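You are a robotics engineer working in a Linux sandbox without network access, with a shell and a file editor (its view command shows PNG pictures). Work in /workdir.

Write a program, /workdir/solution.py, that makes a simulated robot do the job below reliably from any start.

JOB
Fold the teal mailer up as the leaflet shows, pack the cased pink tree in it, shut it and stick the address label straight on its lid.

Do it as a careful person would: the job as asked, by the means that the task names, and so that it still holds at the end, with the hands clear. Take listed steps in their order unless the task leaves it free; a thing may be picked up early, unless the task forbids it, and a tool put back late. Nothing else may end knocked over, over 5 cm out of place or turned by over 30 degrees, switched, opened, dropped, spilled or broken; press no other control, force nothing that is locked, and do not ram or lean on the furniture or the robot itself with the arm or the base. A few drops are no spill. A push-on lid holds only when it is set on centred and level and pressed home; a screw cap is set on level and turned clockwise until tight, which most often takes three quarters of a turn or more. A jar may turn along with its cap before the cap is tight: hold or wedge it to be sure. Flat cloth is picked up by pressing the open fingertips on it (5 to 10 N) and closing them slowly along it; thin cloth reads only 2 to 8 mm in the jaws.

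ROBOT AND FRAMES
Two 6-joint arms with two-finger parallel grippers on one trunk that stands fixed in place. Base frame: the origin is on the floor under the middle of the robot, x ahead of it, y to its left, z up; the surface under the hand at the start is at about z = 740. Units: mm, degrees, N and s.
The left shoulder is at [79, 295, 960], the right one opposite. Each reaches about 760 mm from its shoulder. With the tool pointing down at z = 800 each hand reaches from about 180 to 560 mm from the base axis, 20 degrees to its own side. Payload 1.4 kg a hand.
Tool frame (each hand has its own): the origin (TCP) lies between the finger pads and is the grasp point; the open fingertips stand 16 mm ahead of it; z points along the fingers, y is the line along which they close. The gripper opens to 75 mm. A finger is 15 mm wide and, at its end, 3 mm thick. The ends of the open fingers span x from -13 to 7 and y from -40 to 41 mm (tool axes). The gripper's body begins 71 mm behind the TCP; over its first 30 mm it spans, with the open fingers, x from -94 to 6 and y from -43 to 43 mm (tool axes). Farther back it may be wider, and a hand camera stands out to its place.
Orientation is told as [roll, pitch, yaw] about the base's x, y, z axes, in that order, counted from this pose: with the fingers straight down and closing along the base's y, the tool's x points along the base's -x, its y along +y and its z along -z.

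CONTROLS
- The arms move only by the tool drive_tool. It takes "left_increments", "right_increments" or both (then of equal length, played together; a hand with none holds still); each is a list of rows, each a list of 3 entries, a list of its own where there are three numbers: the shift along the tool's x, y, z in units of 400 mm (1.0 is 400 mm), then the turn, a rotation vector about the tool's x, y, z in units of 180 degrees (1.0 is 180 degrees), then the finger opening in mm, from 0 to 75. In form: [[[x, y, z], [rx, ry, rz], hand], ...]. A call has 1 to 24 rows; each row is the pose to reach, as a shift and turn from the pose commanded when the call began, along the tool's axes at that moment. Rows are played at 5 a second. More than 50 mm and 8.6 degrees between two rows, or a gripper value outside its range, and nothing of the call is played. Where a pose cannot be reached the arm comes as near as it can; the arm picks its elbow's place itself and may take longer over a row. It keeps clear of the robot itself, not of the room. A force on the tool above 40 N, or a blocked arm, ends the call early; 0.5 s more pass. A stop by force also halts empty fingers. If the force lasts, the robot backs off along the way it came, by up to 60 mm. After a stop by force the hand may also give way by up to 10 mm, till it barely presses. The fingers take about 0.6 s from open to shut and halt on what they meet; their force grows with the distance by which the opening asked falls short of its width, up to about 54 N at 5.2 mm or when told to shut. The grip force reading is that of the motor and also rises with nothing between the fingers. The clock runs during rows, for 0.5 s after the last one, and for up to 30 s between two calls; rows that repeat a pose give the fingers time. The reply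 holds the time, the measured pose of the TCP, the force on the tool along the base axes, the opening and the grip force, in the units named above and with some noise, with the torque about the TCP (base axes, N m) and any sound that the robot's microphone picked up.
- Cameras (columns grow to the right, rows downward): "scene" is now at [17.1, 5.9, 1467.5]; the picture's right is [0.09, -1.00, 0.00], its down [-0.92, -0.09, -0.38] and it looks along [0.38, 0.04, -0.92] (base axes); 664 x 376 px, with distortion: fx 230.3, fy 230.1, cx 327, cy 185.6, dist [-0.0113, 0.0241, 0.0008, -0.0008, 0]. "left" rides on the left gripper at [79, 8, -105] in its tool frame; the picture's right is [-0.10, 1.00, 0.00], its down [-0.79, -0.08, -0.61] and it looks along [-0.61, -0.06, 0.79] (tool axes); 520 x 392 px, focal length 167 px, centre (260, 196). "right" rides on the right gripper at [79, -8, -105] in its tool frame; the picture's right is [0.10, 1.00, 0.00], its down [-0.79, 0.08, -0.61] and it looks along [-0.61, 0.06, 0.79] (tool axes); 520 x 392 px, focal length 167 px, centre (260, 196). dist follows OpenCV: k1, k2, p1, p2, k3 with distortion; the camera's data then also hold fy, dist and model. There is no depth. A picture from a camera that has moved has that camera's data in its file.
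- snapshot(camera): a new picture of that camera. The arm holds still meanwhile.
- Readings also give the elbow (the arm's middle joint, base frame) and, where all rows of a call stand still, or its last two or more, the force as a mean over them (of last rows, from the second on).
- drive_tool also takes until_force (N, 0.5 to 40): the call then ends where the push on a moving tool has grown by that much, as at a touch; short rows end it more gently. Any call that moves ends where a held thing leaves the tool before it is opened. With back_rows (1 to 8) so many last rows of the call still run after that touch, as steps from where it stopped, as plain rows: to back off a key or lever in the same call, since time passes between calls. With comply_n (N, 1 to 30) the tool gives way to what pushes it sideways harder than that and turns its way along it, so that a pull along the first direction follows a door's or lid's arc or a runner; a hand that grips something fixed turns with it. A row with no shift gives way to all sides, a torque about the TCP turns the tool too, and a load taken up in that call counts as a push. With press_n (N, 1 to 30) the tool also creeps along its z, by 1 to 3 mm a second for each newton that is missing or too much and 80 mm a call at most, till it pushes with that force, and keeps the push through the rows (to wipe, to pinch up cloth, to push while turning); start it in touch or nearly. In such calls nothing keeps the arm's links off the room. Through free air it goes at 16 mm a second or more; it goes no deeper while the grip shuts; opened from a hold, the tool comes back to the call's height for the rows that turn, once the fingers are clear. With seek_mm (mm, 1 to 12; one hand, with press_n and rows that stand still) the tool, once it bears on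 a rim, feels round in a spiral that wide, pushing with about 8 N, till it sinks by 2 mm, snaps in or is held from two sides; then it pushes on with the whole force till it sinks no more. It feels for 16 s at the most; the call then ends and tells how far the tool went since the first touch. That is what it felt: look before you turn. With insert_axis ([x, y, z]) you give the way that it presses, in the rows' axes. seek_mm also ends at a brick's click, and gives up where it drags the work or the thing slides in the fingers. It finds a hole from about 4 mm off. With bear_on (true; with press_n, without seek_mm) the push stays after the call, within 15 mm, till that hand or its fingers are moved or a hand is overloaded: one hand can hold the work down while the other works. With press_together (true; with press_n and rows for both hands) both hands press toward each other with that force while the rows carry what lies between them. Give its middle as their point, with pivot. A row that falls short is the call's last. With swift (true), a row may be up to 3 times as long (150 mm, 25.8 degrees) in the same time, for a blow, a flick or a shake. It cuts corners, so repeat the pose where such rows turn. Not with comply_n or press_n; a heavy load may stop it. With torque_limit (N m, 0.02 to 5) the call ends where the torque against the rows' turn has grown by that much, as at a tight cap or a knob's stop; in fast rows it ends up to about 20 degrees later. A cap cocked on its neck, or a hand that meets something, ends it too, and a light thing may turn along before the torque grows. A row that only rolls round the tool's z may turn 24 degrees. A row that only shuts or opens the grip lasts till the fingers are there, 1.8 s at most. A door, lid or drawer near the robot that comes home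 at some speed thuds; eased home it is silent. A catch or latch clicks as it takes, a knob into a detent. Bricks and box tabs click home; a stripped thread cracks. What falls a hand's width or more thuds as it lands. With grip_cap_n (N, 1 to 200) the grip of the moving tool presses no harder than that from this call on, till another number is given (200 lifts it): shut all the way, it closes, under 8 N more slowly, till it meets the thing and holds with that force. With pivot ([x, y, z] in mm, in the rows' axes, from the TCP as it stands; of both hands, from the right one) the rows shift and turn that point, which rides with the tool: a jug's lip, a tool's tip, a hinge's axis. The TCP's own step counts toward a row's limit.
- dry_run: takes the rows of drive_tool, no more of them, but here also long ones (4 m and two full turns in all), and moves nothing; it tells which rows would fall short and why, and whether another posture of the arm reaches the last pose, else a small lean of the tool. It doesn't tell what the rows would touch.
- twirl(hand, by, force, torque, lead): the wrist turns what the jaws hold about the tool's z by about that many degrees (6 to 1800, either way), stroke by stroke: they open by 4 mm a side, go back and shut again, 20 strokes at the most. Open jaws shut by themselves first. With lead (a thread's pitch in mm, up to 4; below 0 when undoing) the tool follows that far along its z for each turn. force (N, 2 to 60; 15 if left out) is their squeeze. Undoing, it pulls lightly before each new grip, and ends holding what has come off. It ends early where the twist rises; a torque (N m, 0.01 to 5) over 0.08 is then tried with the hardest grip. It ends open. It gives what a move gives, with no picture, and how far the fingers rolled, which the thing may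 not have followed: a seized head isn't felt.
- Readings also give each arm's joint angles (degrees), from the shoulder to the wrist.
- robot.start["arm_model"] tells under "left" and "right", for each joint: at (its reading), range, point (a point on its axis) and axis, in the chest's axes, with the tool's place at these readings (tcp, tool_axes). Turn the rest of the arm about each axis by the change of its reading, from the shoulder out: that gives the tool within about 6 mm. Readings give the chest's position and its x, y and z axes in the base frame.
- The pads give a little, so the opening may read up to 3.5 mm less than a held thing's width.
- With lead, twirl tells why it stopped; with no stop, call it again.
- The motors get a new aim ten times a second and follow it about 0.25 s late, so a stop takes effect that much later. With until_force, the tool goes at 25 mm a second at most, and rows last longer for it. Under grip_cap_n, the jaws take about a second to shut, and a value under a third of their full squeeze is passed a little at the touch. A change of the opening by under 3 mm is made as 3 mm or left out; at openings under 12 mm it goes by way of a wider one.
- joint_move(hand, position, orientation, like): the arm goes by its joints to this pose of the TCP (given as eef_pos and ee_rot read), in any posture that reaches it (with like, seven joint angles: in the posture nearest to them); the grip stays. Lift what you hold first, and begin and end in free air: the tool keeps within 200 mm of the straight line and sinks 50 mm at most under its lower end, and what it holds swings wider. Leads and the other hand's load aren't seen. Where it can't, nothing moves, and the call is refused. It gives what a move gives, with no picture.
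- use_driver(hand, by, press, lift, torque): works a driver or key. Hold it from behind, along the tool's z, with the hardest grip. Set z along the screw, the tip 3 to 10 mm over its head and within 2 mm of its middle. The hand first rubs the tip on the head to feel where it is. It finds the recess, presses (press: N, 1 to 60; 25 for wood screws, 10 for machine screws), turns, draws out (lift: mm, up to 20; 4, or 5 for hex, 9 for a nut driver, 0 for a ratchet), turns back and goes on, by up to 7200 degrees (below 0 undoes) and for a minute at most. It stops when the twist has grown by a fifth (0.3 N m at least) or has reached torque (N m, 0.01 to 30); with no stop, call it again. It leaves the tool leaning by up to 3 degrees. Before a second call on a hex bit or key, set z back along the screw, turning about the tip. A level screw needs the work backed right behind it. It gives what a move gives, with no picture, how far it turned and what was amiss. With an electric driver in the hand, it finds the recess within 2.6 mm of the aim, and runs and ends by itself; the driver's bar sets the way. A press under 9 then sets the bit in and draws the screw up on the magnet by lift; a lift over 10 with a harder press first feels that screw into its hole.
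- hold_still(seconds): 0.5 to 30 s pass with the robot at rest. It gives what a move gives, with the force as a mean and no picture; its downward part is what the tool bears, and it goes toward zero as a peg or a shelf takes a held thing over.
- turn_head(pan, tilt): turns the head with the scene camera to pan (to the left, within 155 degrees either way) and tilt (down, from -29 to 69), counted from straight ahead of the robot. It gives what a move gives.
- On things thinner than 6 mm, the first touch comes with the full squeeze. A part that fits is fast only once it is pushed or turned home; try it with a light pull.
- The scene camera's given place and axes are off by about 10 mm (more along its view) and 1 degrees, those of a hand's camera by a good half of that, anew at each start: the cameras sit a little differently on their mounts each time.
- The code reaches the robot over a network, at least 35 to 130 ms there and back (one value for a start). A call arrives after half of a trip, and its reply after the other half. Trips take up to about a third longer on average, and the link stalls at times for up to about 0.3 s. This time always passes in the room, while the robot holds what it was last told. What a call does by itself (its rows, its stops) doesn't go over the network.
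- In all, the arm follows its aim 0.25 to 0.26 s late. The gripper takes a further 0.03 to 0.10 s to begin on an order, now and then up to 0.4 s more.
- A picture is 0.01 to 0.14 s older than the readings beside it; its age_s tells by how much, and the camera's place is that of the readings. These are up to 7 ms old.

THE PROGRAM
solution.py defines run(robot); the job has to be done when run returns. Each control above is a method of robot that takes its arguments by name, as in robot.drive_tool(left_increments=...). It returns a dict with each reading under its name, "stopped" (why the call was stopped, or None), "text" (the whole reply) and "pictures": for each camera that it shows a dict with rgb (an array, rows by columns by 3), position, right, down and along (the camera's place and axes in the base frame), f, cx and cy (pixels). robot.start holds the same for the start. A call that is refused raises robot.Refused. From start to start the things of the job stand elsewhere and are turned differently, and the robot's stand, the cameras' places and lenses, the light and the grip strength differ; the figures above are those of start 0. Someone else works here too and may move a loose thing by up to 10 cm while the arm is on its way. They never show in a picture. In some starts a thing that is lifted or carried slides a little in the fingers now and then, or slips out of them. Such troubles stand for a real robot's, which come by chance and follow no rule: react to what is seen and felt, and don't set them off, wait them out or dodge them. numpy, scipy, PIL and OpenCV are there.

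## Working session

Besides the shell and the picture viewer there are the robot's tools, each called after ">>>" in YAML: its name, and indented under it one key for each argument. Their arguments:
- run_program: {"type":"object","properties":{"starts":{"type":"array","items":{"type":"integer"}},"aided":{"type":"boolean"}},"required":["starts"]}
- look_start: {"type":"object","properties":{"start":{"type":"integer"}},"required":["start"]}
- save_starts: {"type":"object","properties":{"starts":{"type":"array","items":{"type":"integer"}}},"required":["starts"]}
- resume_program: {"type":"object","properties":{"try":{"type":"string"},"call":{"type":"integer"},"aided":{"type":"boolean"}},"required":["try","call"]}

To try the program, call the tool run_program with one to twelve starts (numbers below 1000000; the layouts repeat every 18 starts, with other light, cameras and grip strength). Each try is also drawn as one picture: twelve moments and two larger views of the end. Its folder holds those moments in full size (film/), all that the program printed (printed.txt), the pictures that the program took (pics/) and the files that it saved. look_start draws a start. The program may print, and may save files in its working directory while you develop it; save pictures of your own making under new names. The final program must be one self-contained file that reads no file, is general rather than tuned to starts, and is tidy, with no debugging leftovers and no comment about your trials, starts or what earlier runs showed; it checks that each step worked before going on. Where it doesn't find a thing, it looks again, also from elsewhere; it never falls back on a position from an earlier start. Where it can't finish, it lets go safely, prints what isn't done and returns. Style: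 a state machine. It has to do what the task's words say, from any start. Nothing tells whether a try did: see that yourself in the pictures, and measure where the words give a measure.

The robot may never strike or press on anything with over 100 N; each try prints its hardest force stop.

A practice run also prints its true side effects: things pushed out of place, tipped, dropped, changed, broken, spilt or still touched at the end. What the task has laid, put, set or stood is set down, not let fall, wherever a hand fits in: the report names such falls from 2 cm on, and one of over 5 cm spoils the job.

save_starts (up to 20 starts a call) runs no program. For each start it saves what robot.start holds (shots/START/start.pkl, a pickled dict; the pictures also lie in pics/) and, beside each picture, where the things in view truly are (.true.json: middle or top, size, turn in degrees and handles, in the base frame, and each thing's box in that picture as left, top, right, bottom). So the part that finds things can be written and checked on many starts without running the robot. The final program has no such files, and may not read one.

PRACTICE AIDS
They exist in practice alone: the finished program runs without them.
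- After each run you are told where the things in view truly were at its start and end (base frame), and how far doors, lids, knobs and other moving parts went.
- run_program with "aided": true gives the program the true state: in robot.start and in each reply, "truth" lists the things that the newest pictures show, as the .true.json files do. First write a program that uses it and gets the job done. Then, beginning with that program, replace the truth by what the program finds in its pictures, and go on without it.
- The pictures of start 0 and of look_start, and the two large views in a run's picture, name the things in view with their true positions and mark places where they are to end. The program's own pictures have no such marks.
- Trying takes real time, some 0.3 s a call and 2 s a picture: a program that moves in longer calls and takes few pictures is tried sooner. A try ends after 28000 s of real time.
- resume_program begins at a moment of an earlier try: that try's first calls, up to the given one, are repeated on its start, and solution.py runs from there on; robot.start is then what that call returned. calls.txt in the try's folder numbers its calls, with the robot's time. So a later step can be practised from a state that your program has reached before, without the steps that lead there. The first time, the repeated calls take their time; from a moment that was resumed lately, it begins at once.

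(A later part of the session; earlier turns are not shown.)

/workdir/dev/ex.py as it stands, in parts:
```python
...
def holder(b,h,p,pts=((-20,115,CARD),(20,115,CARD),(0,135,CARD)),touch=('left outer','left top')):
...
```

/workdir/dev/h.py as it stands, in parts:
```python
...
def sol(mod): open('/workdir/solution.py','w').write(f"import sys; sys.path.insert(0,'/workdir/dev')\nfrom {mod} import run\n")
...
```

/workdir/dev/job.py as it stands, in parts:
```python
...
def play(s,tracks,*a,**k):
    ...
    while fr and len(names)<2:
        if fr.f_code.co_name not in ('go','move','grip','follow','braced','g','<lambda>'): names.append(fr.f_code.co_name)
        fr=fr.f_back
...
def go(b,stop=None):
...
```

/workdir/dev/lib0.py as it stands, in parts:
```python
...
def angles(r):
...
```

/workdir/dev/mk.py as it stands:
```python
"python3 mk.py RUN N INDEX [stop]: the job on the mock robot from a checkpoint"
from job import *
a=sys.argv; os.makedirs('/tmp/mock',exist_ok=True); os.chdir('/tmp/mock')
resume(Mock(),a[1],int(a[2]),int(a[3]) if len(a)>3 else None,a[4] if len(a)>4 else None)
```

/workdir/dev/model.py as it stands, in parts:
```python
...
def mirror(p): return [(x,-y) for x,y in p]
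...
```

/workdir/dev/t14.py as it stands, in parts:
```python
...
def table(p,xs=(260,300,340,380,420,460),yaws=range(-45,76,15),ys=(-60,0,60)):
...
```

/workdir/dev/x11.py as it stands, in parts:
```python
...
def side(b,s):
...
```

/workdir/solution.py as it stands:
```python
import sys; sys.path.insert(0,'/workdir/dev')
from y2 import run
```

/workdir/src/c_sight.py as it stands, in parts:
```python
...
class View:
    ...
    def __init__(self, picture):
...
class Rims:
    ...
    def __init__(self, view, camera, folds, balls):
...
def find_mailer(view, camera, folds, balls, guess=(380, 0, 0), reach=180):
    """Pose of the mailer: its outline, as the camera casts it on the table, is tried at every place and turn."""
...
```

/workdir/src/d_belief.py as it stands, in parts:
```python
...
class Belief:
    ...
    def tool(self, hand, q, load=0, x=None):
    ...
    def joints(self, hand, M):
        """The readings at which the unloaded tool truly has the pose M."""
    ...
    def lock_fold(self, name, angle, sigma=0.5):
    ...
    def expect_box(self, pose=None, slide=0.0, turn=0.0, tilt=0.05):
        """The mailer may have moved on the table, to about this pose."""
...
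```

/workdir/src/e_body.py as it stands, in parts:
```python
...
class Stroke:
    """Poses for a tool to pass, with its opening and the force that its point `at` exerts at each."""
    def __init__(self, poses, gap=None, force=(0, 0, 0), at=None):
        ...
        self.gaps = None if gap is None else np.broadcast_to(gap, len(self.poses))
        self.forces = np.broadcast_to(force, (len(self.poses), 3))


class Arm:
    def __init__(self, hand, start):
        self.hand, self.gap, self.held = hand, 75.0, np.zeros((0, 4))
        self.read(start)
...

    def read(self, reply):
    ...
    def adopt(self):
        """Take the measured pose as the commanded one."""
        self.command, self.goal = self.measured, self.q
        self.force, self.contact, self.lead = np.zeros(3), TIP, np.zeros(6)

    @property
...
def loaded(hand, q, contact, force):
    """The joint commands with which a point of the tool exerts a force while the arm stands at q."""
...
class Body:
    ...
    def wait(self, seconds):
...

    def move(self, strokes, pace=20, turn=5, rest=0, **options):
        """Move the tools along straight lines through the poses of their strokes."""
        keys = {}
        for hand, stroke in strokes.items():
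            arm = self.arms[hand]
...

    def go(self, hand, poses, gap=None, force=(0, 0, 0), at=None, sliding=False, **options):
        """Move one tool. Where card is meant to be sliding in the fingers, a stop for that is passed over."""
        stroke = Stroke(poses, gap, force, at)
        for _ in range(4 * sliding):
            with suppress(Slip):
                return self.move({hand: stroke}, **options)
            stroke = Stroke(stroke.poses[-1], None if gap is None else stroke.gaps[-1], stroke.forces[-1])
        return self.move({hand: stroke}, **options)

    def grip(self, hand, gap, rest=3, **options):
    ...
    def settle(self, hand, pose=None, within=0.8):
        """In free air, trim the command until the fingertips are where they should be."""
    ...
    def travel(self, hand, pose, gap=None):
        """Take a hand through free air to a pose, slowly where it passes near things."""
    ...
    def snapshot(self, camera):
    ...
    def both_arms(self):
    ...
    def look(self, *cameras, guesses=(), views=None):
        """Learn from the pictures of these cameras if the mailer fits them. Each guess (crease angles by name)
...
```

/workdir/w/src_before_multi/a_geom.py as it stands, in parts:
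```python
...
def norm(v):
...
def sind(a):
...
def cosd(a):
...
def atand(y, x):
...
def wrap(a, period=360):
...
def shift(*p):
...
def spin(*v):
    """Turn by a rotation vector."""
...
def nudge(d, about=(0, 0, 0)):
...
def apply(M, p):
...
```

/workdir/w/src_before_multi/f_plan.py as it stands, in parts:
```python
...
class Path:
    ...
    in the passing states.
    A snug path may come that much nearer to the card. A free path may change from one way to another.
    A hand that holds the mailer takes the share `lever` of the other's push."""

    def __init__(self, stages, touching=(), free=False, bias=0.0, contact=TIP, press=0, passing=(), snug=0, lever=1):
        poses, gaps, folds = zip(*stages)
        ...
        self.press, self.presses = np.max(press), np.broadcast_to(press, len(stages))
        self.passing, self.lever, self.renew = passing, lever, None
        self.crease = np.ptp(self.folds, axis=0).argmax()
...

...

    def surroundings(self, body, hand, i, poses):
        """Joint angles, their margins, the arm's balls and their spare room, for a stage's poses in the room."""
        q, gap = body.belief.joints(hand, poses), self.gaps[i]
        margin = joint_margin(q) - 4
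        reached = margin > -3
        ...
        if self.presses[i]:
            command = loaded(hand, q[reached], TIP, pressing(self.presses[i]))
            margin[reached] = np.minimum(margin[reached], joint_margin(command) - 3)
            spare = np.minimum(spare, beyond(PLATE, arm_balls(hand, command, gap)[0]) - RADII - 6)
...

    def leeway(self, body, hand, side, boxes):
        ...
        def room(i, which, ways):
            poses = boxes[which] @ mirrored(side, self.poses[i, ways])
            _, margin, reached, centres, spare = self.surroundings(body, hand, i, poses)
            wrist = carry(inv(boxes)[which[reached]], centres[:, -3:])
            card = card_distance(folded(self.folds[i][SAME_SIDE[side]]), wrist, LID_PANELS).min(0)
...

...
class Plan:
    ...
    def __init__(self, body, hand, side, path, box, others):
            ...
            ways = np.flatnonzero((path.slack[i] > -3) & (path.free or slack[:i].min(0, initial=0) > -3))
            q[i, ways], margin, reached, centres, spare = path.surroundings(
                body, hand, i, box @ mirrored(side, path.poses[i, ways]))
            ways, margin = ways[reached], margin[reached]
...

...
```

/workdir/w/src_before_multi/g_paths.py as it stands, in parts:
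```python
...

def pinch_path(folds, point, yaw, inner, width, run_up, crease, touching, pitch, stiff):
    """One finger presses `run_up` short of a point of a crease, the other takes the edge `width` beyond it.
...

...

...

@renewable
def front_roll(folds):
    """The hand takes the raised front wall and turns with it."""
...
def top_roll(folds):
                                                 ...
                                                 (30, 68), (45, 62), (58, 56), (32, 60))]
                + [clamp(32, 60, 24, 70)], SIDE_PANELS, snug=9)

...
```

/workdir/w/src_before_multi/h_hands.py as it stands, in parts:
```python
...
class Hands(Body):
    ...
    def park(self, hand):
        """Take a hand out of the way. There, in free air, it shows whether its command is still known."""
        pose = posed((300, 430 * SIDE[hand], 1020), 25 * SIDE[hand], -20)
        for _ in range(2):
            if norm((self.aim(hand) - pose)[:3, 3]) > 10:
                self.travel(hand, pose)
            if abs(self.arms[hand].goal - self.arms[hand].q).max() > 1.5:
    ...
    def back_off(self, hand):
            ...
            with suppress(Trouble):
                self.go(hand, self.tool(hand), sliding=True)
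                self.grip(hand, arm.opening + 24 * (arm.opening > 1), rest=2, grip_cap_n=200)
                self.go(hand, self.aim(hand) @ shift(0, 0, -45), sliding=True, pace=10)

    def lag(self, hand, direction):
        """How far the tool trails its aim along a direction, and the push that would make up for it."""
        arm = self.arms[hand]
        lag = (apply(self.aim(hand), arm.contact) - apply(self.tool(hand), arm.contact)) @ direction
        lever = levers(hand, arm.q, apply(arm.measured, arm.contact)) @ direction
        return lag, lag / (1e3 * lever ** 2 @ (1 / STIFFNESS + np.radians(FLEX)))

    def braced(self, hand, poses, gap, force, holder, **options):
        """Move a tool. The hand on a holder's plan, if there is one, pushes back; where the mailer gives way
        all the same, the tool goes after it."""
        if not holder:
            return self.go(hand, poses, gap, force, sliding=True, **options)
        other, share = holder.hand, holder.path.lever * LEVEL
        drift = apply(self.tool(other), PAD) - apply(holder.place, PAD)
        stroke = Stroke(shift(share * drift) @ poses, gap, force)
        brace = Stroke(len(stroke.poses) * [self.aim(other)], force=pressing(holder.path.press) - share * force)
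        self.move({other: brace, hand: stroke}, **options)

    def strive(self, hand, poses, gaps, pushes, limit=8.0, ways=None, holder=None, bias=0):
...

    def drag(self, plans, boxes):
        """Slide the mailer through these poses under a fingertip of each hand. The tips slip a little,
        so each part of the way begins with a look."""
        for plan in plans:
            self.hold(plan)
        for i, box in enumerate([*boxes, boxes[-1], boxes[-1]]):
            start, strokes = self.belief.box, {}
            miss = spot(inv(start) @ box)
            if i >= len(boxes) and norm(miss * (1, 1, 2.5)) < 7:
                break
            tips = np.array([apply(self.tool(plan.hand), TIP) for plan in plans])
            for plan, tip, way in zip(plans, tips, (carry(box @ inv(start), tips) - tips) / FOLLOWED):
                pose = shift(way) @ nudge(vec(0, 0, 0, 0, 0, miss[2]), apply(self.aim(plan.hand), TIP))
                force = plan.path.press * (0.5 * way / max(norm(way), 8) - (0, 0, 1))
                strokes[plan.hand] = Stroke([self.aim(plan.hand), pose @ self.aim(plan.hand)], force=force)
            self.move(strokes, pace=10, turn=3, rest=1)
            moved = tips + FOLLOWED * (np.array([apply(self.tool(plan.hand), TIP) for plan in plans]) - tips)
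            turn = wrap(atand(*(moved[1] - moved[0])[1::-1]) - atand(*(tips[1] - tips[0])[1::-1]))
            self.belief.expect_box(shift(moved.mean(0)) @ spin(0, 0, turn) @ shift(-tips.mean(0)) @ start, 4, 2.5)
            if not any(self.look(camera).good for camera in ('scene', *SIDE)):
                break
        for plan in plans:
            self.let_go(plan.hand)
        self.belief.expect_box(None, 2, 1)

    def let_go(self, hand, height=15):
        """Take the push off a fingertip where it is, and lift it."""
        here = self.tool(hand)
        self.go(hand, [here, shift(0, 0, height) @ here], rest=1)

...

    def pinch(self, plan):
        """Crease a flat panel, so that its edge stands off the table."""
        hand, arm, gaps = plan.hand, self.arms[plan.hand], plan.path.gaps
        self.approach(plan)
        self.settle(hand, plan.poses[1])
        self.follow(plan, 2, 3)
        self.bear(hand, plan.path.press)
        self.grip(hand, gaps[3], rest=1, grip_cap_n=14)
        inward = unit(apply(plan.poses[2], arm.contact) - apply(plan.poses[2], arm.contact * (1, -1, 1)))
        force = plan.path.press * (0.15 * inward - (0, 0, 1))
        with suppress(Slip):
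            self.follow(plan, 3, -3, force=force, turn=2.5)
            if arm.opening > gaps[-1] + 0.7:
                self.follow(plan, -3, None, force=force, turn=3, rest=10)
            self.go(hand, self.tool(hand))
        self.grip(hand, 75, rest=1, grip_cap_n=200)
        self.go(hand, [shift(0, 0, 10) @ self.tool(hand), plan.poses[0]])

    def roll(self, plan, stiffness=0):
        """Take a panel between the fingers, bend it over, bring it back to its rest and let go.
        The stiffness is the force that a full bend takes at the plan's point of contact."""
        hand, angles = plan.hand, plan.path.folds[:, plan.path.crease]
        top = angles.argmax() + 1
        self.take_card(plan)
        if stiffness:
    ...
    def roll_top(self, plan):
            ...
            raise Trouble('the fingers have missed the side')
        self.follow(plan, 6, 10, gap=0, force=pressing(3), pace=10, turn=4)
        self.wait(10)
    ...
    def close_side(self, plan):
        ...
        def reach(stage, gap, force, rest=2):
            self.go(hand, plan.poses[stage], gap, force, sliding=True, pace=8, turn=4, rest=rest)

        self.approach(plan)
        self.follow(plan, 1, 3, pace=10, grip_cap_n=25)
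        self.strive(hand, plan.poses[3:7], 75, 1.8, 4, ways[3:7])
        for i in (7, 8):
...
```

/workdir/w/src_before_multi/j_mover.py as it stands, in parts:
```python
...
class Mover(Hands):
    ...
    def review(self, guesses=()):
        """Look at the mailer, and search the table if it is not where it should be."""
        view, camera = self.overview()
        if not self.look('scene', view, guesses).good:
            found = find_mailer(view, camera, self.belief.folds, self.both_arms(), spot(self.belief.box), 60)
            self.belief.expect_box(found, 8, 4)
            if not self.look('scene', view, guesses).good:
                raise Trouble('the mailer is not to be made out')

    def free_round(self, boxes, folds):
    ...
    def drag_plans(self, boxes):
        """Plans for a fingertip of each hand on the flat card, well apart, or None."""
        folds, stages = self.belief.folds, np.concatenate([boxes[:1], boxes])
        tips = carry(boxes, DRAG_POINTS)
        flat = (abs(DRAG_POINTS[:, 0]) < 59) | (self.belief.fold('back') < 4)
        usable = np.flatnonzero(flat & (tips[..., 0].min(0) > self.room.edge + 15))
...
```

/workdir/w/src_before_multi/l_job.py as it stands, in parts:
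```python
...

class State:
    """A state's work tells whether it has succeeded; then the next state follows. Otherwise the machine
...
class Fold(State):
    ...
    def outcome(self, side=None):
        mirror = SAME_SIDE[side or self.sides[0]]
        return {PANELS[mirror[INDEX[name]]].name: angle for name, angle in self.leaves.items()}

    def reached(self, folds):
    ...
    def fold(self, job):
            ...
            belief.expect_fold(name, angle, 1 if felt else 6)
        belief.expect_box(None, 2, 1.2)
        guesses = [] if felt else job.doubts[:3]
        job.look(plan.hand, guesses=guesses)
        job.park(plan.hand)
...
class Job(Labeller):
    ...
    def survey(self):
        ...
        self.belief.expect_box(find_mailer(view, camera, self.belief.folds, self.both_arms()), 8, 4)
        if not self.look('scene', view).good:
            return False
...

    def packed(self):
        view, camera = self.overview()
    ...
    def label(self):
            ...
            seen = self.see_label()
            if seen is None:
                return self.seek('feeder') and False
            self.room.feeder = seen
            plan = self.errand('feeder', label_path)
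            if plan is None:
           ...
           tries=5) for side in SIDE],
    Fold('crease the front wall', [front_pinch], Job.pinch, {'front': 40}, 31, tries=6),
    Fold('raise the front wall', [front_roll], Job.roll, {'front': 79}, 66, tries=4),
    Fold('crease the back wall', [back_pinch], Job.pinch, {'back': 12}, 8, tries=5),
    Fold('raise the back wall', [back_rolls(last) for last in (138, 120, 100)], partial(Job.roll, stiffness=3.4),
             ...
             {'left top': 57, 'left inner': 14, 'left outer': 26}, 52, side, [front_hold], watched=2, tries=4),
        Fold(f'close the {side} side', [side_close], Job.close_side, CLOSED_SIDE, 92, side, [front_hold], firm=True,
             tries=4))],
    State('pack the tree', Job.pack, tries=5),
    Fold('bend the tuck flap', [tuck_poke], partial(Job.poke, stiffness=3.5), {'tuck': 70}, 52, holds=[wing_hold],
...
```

```bash
cd /workdir; cp -r src w/src_ctx9; python3 - <<'E'
import re
def sub(f,a,b,n=1):
    p=f'/workdir/src/{f}.py'; s=open(p).read()
    assert s.count(a)>=1,(f,a)
    if n==1: assert s.count(a)==1,(f,a,s.count(a))
    open(p,'w').write(s.replace(a,b))
# ---- body: sliding for any number of hands
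sub('e_body','''        self.forces = np.broadcast_to(force, (len(self.poses), 3))
''','''        self.forces = np.broadcast_to(force, (len(self.poses), 3))

    def end(self):
        return Stroke(self.poses[-1], None if self.gaps is None else self.gaps[-1], self.forces[-1], self.at)
''')
sub('e_body',"self.hand, self.gap, self.held = hand, 75.0, np.zeros((0, 4))","self.hand, self.gap, self.held, self.contact = hand, 75.0, np.zeros((0, 4)), TIP")
sub('e_body','''        self.command, self.goal = self.measured, self.q
        self.force, self.contact, self.lead = np.zeros(3), TIP, np.zeros(6)
''','''        self.command, self.goal, self.force, self.lead = self.measured, self.q, np.zeros(3), np.zeros(6)
''')
sub('e_body','''    def move(self, strokes, pace=20, turn=5, rest=0, **options):
        """Move the tools along straight lines through the poses of their strokes."""
        keys = {}
''','''    def move(self, strokes, sliding=False, **options):
        """Move the tools along straight lines through the poses of their strokes. Where card is meant to be
        sliding in the fingers, a stop for that is passed over."""
        for _ in range(4 * sliding):
            with suppress(Slip):
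                return self.trace(strokes, **options)
            strokes = {hand: stroke.end() for hand, stroke in strokes.items()}
        return self.trace(strokes, **options)

    def trace(self, strokes, pace=20, turn=5, rest=0, **options):
        keys = {}
''')
sub('e_body','''    def go(self, hand, poses, gap=None, force=(0, 0, 0), at=None, sliding=False, **options):
        """Move one tool. Where card is meant to be sliding in the fingers, a stop for that is passed over."""
        stroke = Stroke(poses, gap, force, at)
        for _ in range(4 * sliding):
            with suppress(Slip):
                return self.move({hand: stroke}, **options)
            stroke = Stroke(stroke.poses[-1], None if gap is None else stroke.gaps[-1], stroke.forces[-1])
        return self.move({hand: stroke}, **options)
''','''    def go(self, hand, poses, gap=None, force=(0, 0, 0), at=None, **options):
        return self.move({hand: Stroke(poses, gap, force, at)}, **options)

    def can_take(self, hand, pose, force):
        """Tells if the command for a pose and a force stays within the joints' range and off the plate."""
        command = loaded(hand, self.belief.joints(hand, pose), TIP, force)
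        return joint_margin(command) > 1.5 and (beyond(PLATE, arm_balls(hand, command, 0)[0]) - RADII).min() > 3
''')
# ---- planner: sideways shove in the loaded command
sub('f_plan','''    def __init__(self, stages, touching=(), free=False, bias=0.0, contact=TIP, press=0, passing=(), snug=0, lever=1):''',
'''    def __init__(self, stages, touching=(), free=False, bias=0.0, contact=TIP, press=0, shove=(0, 0, 0), passing=(),
                 snug=0, lever=1):''')
sub('f_plan','''    A snug path may come that much nearer to the card. A free path may change from one way to another.
''','''    A snug path may come that much nearer to the card. A free path may change from one way to another.
    Where the hand presses down, it also exerts the force `shove`.
''')
sub('f_plan',"self.passing, self.lever, self.renew = passing, lever, None","self.shove, self.passing, self.lever, self.renew = np.array(shove, float), passing, lever, None")
sub('f_plan','''    def surroundings(self, body, hand, i, poses):
        """Joint angles, their margins, the arm's balls and their spare room, for a stage's poses in the room."""
        q, gap = body.belief.joints(hand, poses), self.gaps[i]
''','''    def surroundings(self, body, hand, side, boxes, i, ways):
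        """Joint angles, their margins, the arm's balls and their spare room, for ways of a stage."""
        q, gap = body.belief.joints(hand, boxes @ mirrored(side, self.poses[i, ways])), self.gaps[i]
''')
sub('f_plan','''            command = loaded(hand, q[reached], TIP, pressing(self.presses[i]))
''','''            force = pressing(self.presses[i]) + (boxes @ MIRROR[side])[..., :3, :3] @ self.shove
            command = loaded(hand, q[reached], TIP, np.broadcast_to(force, (len(q), 3))[reached])
''')
sub('f_plan','''            poses = boxes[which] @ mirrored(side, self.poses[i, ways])
            _, margin, reached, centres, spare = self.surroundings(body, hand, i, poses)
''','''            _, margin, reached, centres, spare = self.surroundings(body, hand, side, boxes[which], i, ways)
''')
sub('f_plan','''path.surroundings(
                body, hand, i, box @ mirrored(side, path.poses[i, ways]))''','''path.surroundings(body, hand, side, box, i, ways)''')
# ---- paths
s=open('/workdir/src/g_paths.py').read()
a=s.index('def pinch_path'); b=s.index('@renewable\ndef front_roll')
s=s[:a]+'''def pinch_path(folds, point, yaw, inner, width, run_up, crease, touching, pitch, shove):
    """One finger presses `run_up` short of a point of a crease, the other takes the edge `width` beyond it.
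    The hand rolls over and the edge rises with it, while the pressing finger slides into the crease.
    `inner` is the side of the tool that the pressing finger is on. A crease that is still flat is the hardest:
    it wants the whole fingertip against the edge, so a small pitch, and the arm shoves the edge in."""
    def stage(roll, height=0, slack=0):
        short = np.interp(roll, (16, 36), (run_up, 0))
        gap = (width * cosd(rest) + short + slack - 3) / 1.04
        place = shift(np.add(point, (0, 0, height + 2.5 * sind(roll))))
        pose = place @ posed(short * inward, yaw, pitch, -inner * roll, finger_corner(inner, gap))
        return pose, gap, creased(folds, **{crease: max(roll, 0) + rest})

    rest, inward = folds[INDEX[crease]], apply(spin(0, 0, yaw), (0, inner, 0))
    return Path([stage(-2.5, height, 7) for height in (40, 6, 0)]
                + [stage(roll) for roll in (-2.5, 4, 10, 16, 22, 29, 36)] + [stage(47, slack=-4)], touching,
                bias=-pitch * (0.15 if rest < 6 else 0.01), contact=finger_corner(inner, width),
                press=2 * [0] + 9 * [16], shove=inward * (shove if rest < 6 else 2.5))


PITCHES = (-1, -5, -10, -17, -25, -35)


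def front_pinch(folds):
    along, pitch = choices((-40, 30, 70), PITCHES)
    return pinch_path(folds, vec(-59, along, CARD), -90, 1, 57.6, 16, 'front',
                      ('bottom', 'front', 'left front ear', 'right front ear'), pitch, 8)


def back_pinch(folds):
    """The outer finger stands in the notch between an ear and a wing."""
    return pinch_path(folds, (61.9, 105, CARD), -86, -1, 50.8, 14, 'back',
                      ('left outer', 'bottom', 'back', 'left back ear', 'left wing'), np.array(PITCHES), 8)


def side_pinch(folds):
    return pinch_path(folds, (-10, 153, CARD), 0, -1, 55.5, 8, 'left inner', ('left outer', 'left top', 'left inner'),
                      np.array(PITCHES), 2.5)


'''+s[b:]
s=s.replace('''@renewable
def wing_hold''','''def side_press(folds):
    """The shut fingers stand across the top of a closed side."""
    yaw, pitch, roll = choices((90, -90), (-10, -4, 4, 10), np.arange(-40, 41, 10))
    return Path([(posed((0, 83, WALL + z), yaw, pitch, roll), 0, folds) for z in (25, 1)], SIDE_PANELS,
                bias=abs(pitch) / 5 + abs(roll) / 20, press=(0, 24))


@renewable
def wing_hold''')
s=s.replace("SIDE_PANELS, snug=9)","SIDE_PANELS, snug=9, press=6 * [0] + 4 * [7] + 7 * [0])")
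open('/workdir/src/g_paths.py','w').write(s)
# ---- hands
sub('h_hands',"pose = posed((300, 430 * SIDE[hand], 1020), 25 * SIDE[hand], -20)","pose = posed((320, 420 * SIDE[hand], 1000), -25 * SIDE[hand], -20)")
sub('h_hands','''            if norm((self.aim(hand) - pose)[:3, 3]) > 10:
                self.travel(hand, pose)''','''            if norm((self.aim(hand) - pose)[:3, 3]) > 10:
                self.travel(hand, pose)''')
sub('h_hands','''        other, share = holder.hand, holder.path.lever * LEVEL
        drift = apply(self.tool(other), PAD) - apply(holder.place, PAD)
        stroke = Stroke(shift(share * drift) @ poses, gap, force)
        brace = Stroke(len(stroke.poses) * [self.aim(other)], force=pressing(holder.path.press) - share * force)
        self.move({other: brace, hand: stroke}, **options)
''','''        stroke, other = Stroke(self.drift(holder) @ poses, gap, force), holder.hand
        brace = Stroke(len(stroke.poses) * [self.aim(other)],
                       force=pressing(holder.path.press) - holder.path.lever * LEVEL * force)
        self.move({other: brace, hand: stroke}, sliding=True, **options)

    def drift(self, holder):
        """How the mailer has given way under the hand that holds it."""
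        return shift(holder.path.lever * LEVEL * (apply(self.tool(holder.hand), PAD) - apply(holder.place, PAD)))
''')
s=open('/workdir/src/h_hands.py').read()
a=s.index('    def drag(self'); b=s.index('    def let_go')
s=s[:a]+'''    def drag(self, plans, boxes):
        """Slide the mailer through these poses under a fingertip of each hand. The tips slip a little,
        so each part of the way begins with a look."""
        for plan in plans:
            self.hold(plan)
        for i, box in enumerate([*boxes, boxes[-1], boxes[-1]]):
            start, strokes = self.belief.box, {}
            miss = spot(inv(start) @ box)
            tips = np.array([apply(self.tool(plan.hand), TIP) for plan in plans])
            for plan, way in zip(plans, (carry(box @ inv(start), tips) - tips) / FOLLOWED):
                pose = shift(way) @ nudge(vec(0, 0, 0, 0, 0, miss[2]), apply(self.aim(plan.hand), TIP))
                force = plan.path.press * (0.5 * way / max(norm(way), 8) - (0, 0, 1))
                strokes[plan.hand] = Stroke([self.aim(plan.hand), pose @ self.aim(plan.hand)], force=force)
            if (i >= len(boxes) and norm(miss * (1, 1, 2.5)) < 7
                    or not all(self.can_take(hand, s.poses[1], s.forces[1]) for hand, s in strokes.items())):
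                break
            try:
                self.move(strokes, pace=10, turn=3, rest=1)
            finally:
                moved = tips + FOLLOWED * (np.array([apply(self.tool(plan.hand), TIP) for plan in plans]) - tips)
                turn = wrap(atand(*(moved[1] - moved[0])[1::-1]) - atand(*(tips[1] - tips[0])[1::-1]))
                self.belief.expect_box(shift(moved.mean(0)) @ spin(0, 0, turn) @ shift(-tips.mean(0)) @ start, 4, 2.5)
            if not self.look('scene').good and not self.look(*SIDE).good:
                break
        for plan in plans:
            self.let_go(plan.hand)
        self.belief.expect_box(None, 2, 1)

'''+s[b:]
a=s.index('    def pinch(self'); b=s.index('    def roll(self')
s=s[:a]+'''    def pinch(self, plan):
        """Crease a flat panel, so that its edge stands off the table. The jaws close with a small, steady force."""
        hand, arm, path = plan.hand, self.arms[plan.hand], plan.path
        shove = (self.belief.box @ MIRROR[plan.side])[:3, :3] @ path.shove
        across = np.sign(shove @ plan.poses[3, :3, 1]) * plan.poses[:, :3, 1]
        forces = pressing(path.press) + norm(shove) * across
        self.approach(plan)
        self.settle(hand, plan.poses[1])
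        self.follow(plan, 2, 3)
        self.bear(hand, path.press)
        self.grip(hand, path.gaps[-1], rest=4, grip_cap_n=7)
        self.braced(hand, plan.poses[3], None, forces[3], plan.holder)
        self.grip(hand, path.gaps[-1], rest=3, grip_cap_n=7 + 0.6 * norm(shove))
        for i in range(4, len(forces)):
            self.braced(hand, plan.poses[i], path.gaps[-1], forces[i], plan.holder, turn=2.5)
            if i < 7 and arm.opening < path.gaps[-1] + 1.5 and norm(shove) > 4:
                break
        else:
            self.wait(3)
        self.braced(hand, self.tool(hand), None, (0, 0, 0), plan.holder)
        self.grip(hand, 75, rest=1, grip_cap_n=200)
        self.go(hand, [shift(0, 0, 10) @ self.tool(hand), plan.poses[0]])

'''+s[b:]
s=s.replace("self.follow(plan, 6, 10, gap=0, force=pressing(3), pace=10, turn=4)","self.follow(plan, 6, 10, gap=0, force=pressing(plan.path.press), pace=10, turn=4)")
s=s.replace('''            self.go(hand, plan.poses[stage], gap, force, sliding=True, pace=8, turn=4, rest=rest)
''','''            self.braced(hand, plan.poses[stage], gap, force, plan.holder, pace=8, turn=4, rest=rest)
''')
s=s.replace("self.strive(hand, plan.poses[3:7], 75, 1.8, 4, ways[3:7])","self.strive(hand, plan.poses[3:7], 75, 1.8, 4, ways[3:7], plan.holder)")
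s=s.replace('''        self.go(hand, self.tool(hand), sliding=True)
        if self.clicks > clicks:
            self.grip(hand, 24, rest=2, grip_cap_n=200)
            self.go(hand, plan.poses[[15, 17]], pace=10)
        else:
            self.grip(hand, 75, rest=4, grip_cap_n=200)
            self.go(hand, plan.poses[[9, 7, 4, 1, 0]], pace=10)
        return self.clicks > clicks
''','''        self.go(hand, self.tool(hand), sliding=True)
        gap = 24 if self.clicks > clicks else 66
        self.grip(hand, 24, rest=2, grip_cap_n=200)
        self.braced(hand, [plan.poses[15], plan.poses[17], shift(0, 0, gap) @ plan.poses[17]], (24, gap, gap),
                    (0, 0, 0), plan.holder, pace=10)
        return self.clicks > clicks

    def press_home(self, plan):
        """Press ever harder on a side whose tabs stand in their slots; tells if they have clicked."""
        clicks = self.clicks
        self.approach(plan)
        self.follow(plan, 1, 2, pace=8, rest=1)
        for share in (0.3, 0.6, 0.8, 1):
            if self.clicks == clicks:
                self.bear(plan.hand, share * plan.path.press)
        self.let_go(plan.hand)
        return self.clicks > clicks
''')
open('/workdir/src/h_hands.py','w').write(s)
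# ---- mover
sub('j_mover','''        view, camera = self.overview()
        if not self.look('scene', view, guesses).good:
            found = find_mailer(view, camera, self.belief.folds, self.both_arms(), spot(self.belief.box), 60)
            self.belief.expect_box(found, 8, 4)
            if not self.look('scene', view, guesses).good:
''','''        view, camera = self.overview()
        views = {'scene': view, **{hand: self.snapshot(hand) for hand in SIDE}}
        if not self.look(guesses=guesses, views=views).good:
            found = find_mailer(view, camera, self.belief.folds, self.both_arms(), spot(self.belief.box), 60)
            self.belief.expect_box(found, 8, 4)
            if not self.look(guesses=guesses, views=views).good:
''')
sub('j_mover','''        folds, stages = self.belief.folds, np.concatenate([boxes[:1], boxes])
        tips = carry(boxes, DRAG_POINTS)
''','''        folds, stages = self.belief.folds, np.array([blend(boxes[0], box, 1 / FOLLOWED) for box in (boxes[0], *boxes)])
        tips = carry(boxes, DRAG_POINTS)
''')
sub('l_job',"if not self.look('scene', view).good:","if not self.look(views={'scene': view}).good:")
sub('l_job','''        belief.expect_box(None, 2, 1.2)
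        guesses = [] if felt else job.doubts[:3]
''','''        belief.expect_box(job.drift(plan.holder) @ belief.box if plan.holder else None, 2, 1.2)
        guesses = [] if felt else job.doubts[:3] + job.doubts[3:] * (felt is False)
''')
sub('l_job','''            if seen is None:
                return self.seek('feeder') and False
''','''            if seen is None:
                self.seek('feeder')
                return False
''')
sub('l_job','''    def packed(self):''','''    def seat_side(self, side):
        """A side that has closed without a click is pressed home."""
        if not self.belief.locked[INDEX[f'{side} inner']]:
            plan = self.arrange(lambda: [Option(hand, side, side_press(self.folds(side)), self.belief.folds)
                                         for hand in SIDE])
            if self.press_home(plan):
                for name, angle in on_side(side, CLOSED_SIDE).items():
                    self.belief.lock_fold(name, angle)
            self.belief.expect_box(None, 2, 1)
            self.review()
        return self.belief.locked[INDEX[f'{side} inner']]

    def packed(self):''')
sub('l_job','''        mirror = SAME_SIDE[side or self.sides[0]]
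        return {PANELS[mirror[INDEX[name]]].name: angle for name, angle in self.leaves.items()}
''','''        return on_side(side or self.sides[0], self.leaves)
''')
sub('l_job','''class State:''','''def on_side(side, angles):
    """Crease angles that are written for the left side, by their names on this one."""
    return {PANELS[SAME_SIDE[side][INDEX[name]]].name: angle for name, angle in angles.items()}


class State:''')
sub('l_job','''firm=True,
             tries=4))],''','''firm=True,
             tries=4),
        State(f'press the {side} side home', partial(Job.seat_side, side=side), tries=2, optional=True))],''')
sub('l_job',"Job.pinch, {'front': 40}, 31, tries=6)","Job.pinch, {'front': 40}, 31, holds=[fingertip_hold], tries=6)")
sub('l_job',"Job.pinch, {'back': 12}, 8, tries=5)","Job.pinch, {'back': 12}, 8, holds=ANY_HOLD, tries=5)")
E
sed -i "s/('go','move','grip'/('go','move','trace','grip'/" dev/job.py
cd dev; python3 -c "import h; h.sol('job')"; python3 - <<'E'
from job import *
print([(i,s.name) for i,s in enumerate(STATES)])
E
(time python3 mk.py 049_start7 36 2 > ../w/m7.txt 2>&1) 2>&1 | grep real & (time python3 mk.py 049_start11 40 2 > ../w/m11.txt 2>&1) 2>&1 | grep real; wait; cat ../w/m7.txt ../w/m11.txt | cut -c1-170
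```

```text
[(0, 'find where the cameras sit'), (1, 'survey the table'), (2, 'make room'), (3, 'lift the left edge'), (4, 'lift the right edge'), (5, 'crease the front wall'), (6, 'raise the front wall'), (7, 'crease the back wall'), (8, 'raise the back wall'), (9, 'set the back wall'), (10, 'fold in the left back ear'), (11, 'fold in the left front ear'), (12, 'fold in the right back ear'), (13, 'fold in the right front ear'), (14, 'straighten the back wall'), (15, 'crease the top of the left side'), (16, 'close the left side'), (17, 'press the left side home'), (18, 'crease the top of the right side'), (19, 'close the right side'), (20, 'press the right side home'), (21, 'pack the tree'), (22, 'bend the tuck flap'), (23, 'bend the left wing'), (24, 'bend the right wing'), (25, 'line the mailer up'), (26, 'shut the lid'), (27, 'lay the label on the lid'), (28, 'press the label down')]
real	8m40.877s
real	9m2.822s
  MOCK clear left [ 68.2 -24.1   6.4  79.1 512.2]
  case to [650. 445.  30.] None
36-59 [2] make room: True |  | est 449 150 -100 4s
  spot [380.  80.  20.] 124s
  advance 83 11 False [387. 108. -55.] 1s
  advance 109 7 False [360.  80. -19.] 1s
  advance 135 4 True [380.  80.  20.] 1s
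  use ll 2 [[0, -1, -2], [0, -1, 47]] at [380.  80.  20.] 133s
  MOCK clear left [ -3.1 148.7  -4.2  76.  412.5]
59-172 [3] lift the left edge: True | Ltop ?/18 Linner ?/5 | est 380 80 20 134s
  use rr 2 [[0, -10, 3], [0, -10, -47]] at [380.  80.  20.] 0s
  MOCK clear right [ -3.5 102.8  -2.1  74.5 259.7]
172-201 [4] lift the right edge: True | Rtop ?/18 Rinner ?/5 | est 380 80 20 1s
  use ll 2 [[-90, -1, 3], [-90, -1, -47]] hold bottom 7 at [380.  80.  20.] 12s
201-237 [5] crease the front wall: False | front ?/24 | est 380 80 20 14s
  use ll 2 [[-90, -17, 3], [-90, -17, -47]] hold bottom 7 at [380.  80.  20.] 22s
  MOCK clear left [ -3.5 177.8  -4.5  89.8  58.9]
237-279 [5] crease the front wall: True | front ?/39 | est 379 80 20 25s
  use ll 17 [[-90, -25, 15], [-90, -25, 4]] at [379.  80.  20.] 0s
279-298 [6] raise the front wall: True | front ?/79 | est 379 80 20 1s
  use ll 2 [[-86, -1, -2], [-86, -1, 47]] hold bottom 7 at [379.  80.  20.] 11s
298-330 [7] crease the back wall: True | back ?/12 | est 379 80 20 13s
  use ll 11 [[-24, -12, -62], [-77, -69, -27]] hold bottom 7 at [379.  80.  20.] 70s
330-370 [8] raise the back wall: False | back ?/58 Lwing ?/5 | est 379 80 20 72s
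  use ll 1 [[-90, -50, -29], [-90, -50, -13]] hold bottom 6 at [379.  80.  20.] 39s
370-406 [8] raise the back wall: True | back ?/70 | est 379 80 20 41s
  use ll 2 [[-30, 0, -60], [-30, 0, -60]] hold bottom 6 at [379.  80.  20.] 13s
406-430 [9] set the back wall: True | back ?/83 Lbear ?/-12 Rbear ?/-12 | est 379 80 20 14s
  use ll 2 [[15, 30, -30], [45, -20, -40]] hold bottom 7 at [379.  80.  20.] 19s
430-459 [10] fold in the left back ear: True | Lbear ?/79 | est 379 80 20 21s
  use ll 0 [[-120, 20, 20], [-135, -40, 30]] hold bottom 7 at [379.  80.  20.] 11s
  MOCK limit left 30.4 plate -0.9 [ 60.1  22.3 144.6   4.6 118.2 -54.6]
  MOCK limit left 18.6 plate -0.1 [ 50.   10.9 156.4  -9.6 103.4 -82.2]
459-491 [11] fold in the left front ear: True | Lfear ?/79 | est 378 79 20 17s
  spot [440.  40. -20.] 29s
  advance 506 5 True [440.  40. -20.] 1s
  use rr 2 [[-15, 30, 30], [-15, -30, 50]] hold bottom 7 at [440.  40. -20.] 70s
491-540 [12] fold in the right back ear: True | Rbear ?/79 | est 440 40 -20 71s
  use rr 0 [[-45, -10, 50], [-30, 10, 50]] hold bottom 7 at [440.  40. -20.] 9s
540-573 [13] fold in the right front ear: True | Rfear ?/79 | est 439 40 -20 22s
  use rr 4 [[-30, 40, 40], [-30, 40, 40]] hold front 18 at [439.  40. -20.] 6s
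573-601 [14] straighten the back wall: False | front ?/85 | est 439 40 -20 6s
  use ll 1 [[0, -28, -58], [0, -28, 2]] hold front 6 at [439.  40. -20.] 0s
601-638 [15] crease the top of the left side: True | Louter ?/26 Ltop ?/57 Linner ?/14 | est 439 40 -20 1s
  use ll 6 [[0, -40, -42], [0, -40, 0]] hold front 6 at [439.  40. -20.] 0s
638-723 [16] close the left side: True | front ?/89 Lfear ?/90 Lbear ?/90 Louter ?/90 Ltop ?/80 Linner ?/100 | est 438 39 -20 3s
723-723 [17] press the left side home: True |  | est 438 39 -20 0s
  spot [440. 140.  10.] 44s
  advance 735 5 True [440. 140.  10.] 0s
  use rr 1 [[0, -22, 58], [0, -22, -2]] hold front 3 at [440. 140.  10.] 46s
723-781 [18] crease the top of the right side: True | Router ?/26 Rtop ?/57 Rinner ?/14 | est 440 140 10 47s
  use rr 6 [[0, -40, 42], [0, -40, 0]] hold front 7 at [440. 140.  10.] 0s
781-866 [19] close the right side: True | Rfear ?/90 Rbear ?/90 Router ?/90 Rtop ?/80 Rinner ?/100 | est 439 140 10 1s
866-866 [20] press the right side home: True |  | est 439 140 10 0s
  spot [280.   0.  30.] 12s
  advance 877 8 True [280.   0.  30.] 0s
  use ll 3 [[-90, -30, 0], [-90, -30, 0]] at [280.   0.  30.] 13s
  MOCK clear left [153.8 -24.9   6.2  75.7 522.6]
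  case to [280.   0. 120.] None
866-904 [21] pack the tree: True |  | est 280 0 30 15s
  use rr 0 [[60, -30, 10], [60, -30, 10]] hold lid 1 at [280.   0.  30.] 2s
904-935 [22] bend the tuck flap: True | tuck ?/70 | est 280 0 30 3s
  use ll 3 [[15, 30, -40], [15, -30, -50]] hold tuck 3 at [280.   0.  30.] 2s
935-976 [23] bend the left wing: True | Lwing ?/87 | est 280 0 30 2s
  use rr 0 [[-60, 40, 50], [-75, 30, 50]] hold tuck 6 at [280.   0.  30.] 2s
976-1013 [24] bend the right wing: True | Rwing ?/87 | est 280 0 30 3s
  spot [380.   0.  30.] 3s
  advance 1028 4 True [380.   0.  30.] 0s
1013-1032 [25] line the mailer up: True |  | est 380 0 30 5s
  use ll 11 [[-90, -28, -21], [-90, -28, 1]] at [380.   0.  30.] 0s
1032-1063 [26] shut the lid: True | back ?/90 lid ?/90 tuck ?/89 | est 380 0 30 1s
  MOCK clear right [124.2  -6.1  67.1  38.5 465.6]
  MOCK clear right [124.2  -3.   74.   38.5 465.6]
1063-1094 [27] lay the label on the lid: True |  | est 380 0 30 1s
1094-1115 [28] press the label down: True |  | est 380 0 30 0s
The mailer is folded, packed, shut and labelled.
  use ll 2 [[0, -10, -2], [0, -10, 47]] at [421. -27.   3.] 0s
  MOCK clear left [ -3.5 133.6  -2.8  76.  342. ]
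40-73 [3] lift the left edge: True | Ltop ?/18 Linner ?/5 | est 421 -27 3 1s
  use rr 2 [[0, -1, 2], [0, -1, -47]] at [421. -27.   3.] 0s
  MOCK clear right [ -3.5  87.9  -3.1  77.6 383.8]
73-102 [4] lift the right edge: True | Rtop ?/18 Rinner ?/5 | est 421 -27 3 1s
  use ll 2 [[-90, -35, 2], [-90, -35, -47]] hold bottom 7 at [421. -27.   3.] 13s
102-138 [5] crease the front wall: False | front ?/24 | est 421 -27 3 13s
  use ll 2 [[-90, -35, 2], [-90, -35, -47]] hold bottom 7 at [421. -27.   3.] 20s
  MOCK clear left [ -3.5 170.1  -2.8  76.8  74.1]
138-180 [5] crease the front wall: True | front ?/39 | est 420 -27 3 21s
  spot [420. -20.  30.] 162s
  advance 201 3 True [420. -20.  30.] 1s
  use ll 15 [[-90, -35, 15], [-90, -35, 4]] at [420. -20.  30.] 165s
180-225 [6] raise the front wall: True | front ?/79 | est 420 -20 30 166s
  use ll 2 [[-86, -1, -2], [-86, -1, 47]] hold bottom 7 at [420. -20.  30.] 26s
225-257 [7] crease the back wall: True | back ?/12 | est 420 -20 30 27s
  use ll 0 [[-24, 3, -62], [-88, -60, -4]] hold bottom 6 at [420. -20.  30.] 60s
257-294 [8] raise the back wall: True | back ?/74 Lwing ?/5 | est 420 -20 30 61s
  use ll 4 [[-45, -10, -60], [-45, -10, -60]] hold bottom 6 at [420. -20.  30.] 17s
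294-318 [9] set the back wall: True | back ?/83 Lbear ?/-12 Rbear ?/-12 | est 420 -20 30 18s
  use ll 2 [[0, 20, -50], [15, -30, -50]] hold bottom 7 at [420. -20.  30.] 9s
318-350 [10] fold in the left back ear: True | Lbear ?/79 | est 419 -20 30 10s
  use ll 3 [[-135, 10, 30], [-150, -40, 40]] hold bottom 7 at [419. -20.  30.] 20s
350-382 [11] fold in the left front ear: True | Lfear ?/79 | est 419 -20 30 27s
  spot [400. -20. -10.] 33s
  advance 397 4 True [400. -20. -10.] 0s
  use rr 2 [[0, 20, 30], [-15, -30, 50]] hold bottom 7 at [400. -20. -10.] 68s
382-431 [12] fold in the right back ear: True | Rbear ?/79 | est 400 -20 -10 82s
  use rr 1 [[-75, 10, 40], [-60, 20, 30]] hold bottom 7 at [400. -20. -10.] 10s
431-460 [13] fold in the right front ear: True | Rfear ?/79 | est 399 -20 -10 14s
  use rr 3 [[0, 20, 40], [0, 20, 40]] hold front 24 at [399. -20. -10.] 11s
460-491 [14] straighten the back wall: False | front ?/85 | est 399 -20 -10 12s
  use ll 1 [[0, -28, -58], [0, -28, 2]] hold front 2 at [399. -20. -10.] 0s
491-534 [15] crease the top of the left side: True | Louter ?/26 Ltop ?/57 Linner ?/14 | est 399 -20 -10 2s
  use ll 6 [[0, -40, -42], [0, -40, 0]] hold front 0 at [399. -20. -10.] 0s
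534-619 [16] close the left side: True | front ?/89 Lfear ?/90 Lbear ?/90 Louter ?/90 Ltop ?/80 Linner ?/100 | est 398 -20 -10 1s
619-619 [17] press the left side home: True |  | est 398 -20 -10 0s
  spot [400.  20.  10.] 46s
  advance 631 3 True [400.  20.  10.] 0s
  use rr 2 [[0, -28, 58], [0, -28, -2]] hold front 4 at [400.  20.  10.] 49s
619-677 [18] crease the top of the right side: True | Router ?/26 Rtop ?/57 Rinner ?/14 | est 400 20 10 51s
  use rr 6 [[0, -40, 42], [0, -40, 0]] hold front 4 at [400.  20.  10.] 0s
677-762 [19] close the right side: True | Rfear ?/90 Rbear ?/90 Router ?/90 Rtop ?/80 Rinner ?/100 | est 399 21 10 2s
762-762 [20] press the right side home: True |  | est 399 21 10 0s
762-762 [21] pack the tree: TROUBLE |  | est 399 21 10 1s
pack the tree: there is no place where the hands can do it
765-765 [21] pack the tree: TROUBLE |  | est 399 21 10 1s
pack the tree: there is no place where the hands can do it
768-768 [21] pack the tree: TROUBLE |  | est 399 21 10 1s
pack the tree: there is no place where the hands can do it
771-771 [21] pack the tree: TROUBLE |  | est 399 21 10 1s
pack the tree: there is no place where the hands can do it
774-774 [21] pack the tree: TROUBLE |  | est 399 21 10 1s
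pack the tree: there is no place where the hands can do it
Not done: pack the tree; bend the tuck flap; bend the left wing; bend the right wing; line the mailer up; shut the lid; lay the label on the lid; press the label down
```

```bash
cd /workdir; cat solution.py; ps aux | grep -c "mk.py"; df -h /workdir | tail -1
```

```text
import sys; sys.path.insert(0,'/workdir/dev')
from job import run
1
/dev/vda        252G  4.6G   77G   6% /
```

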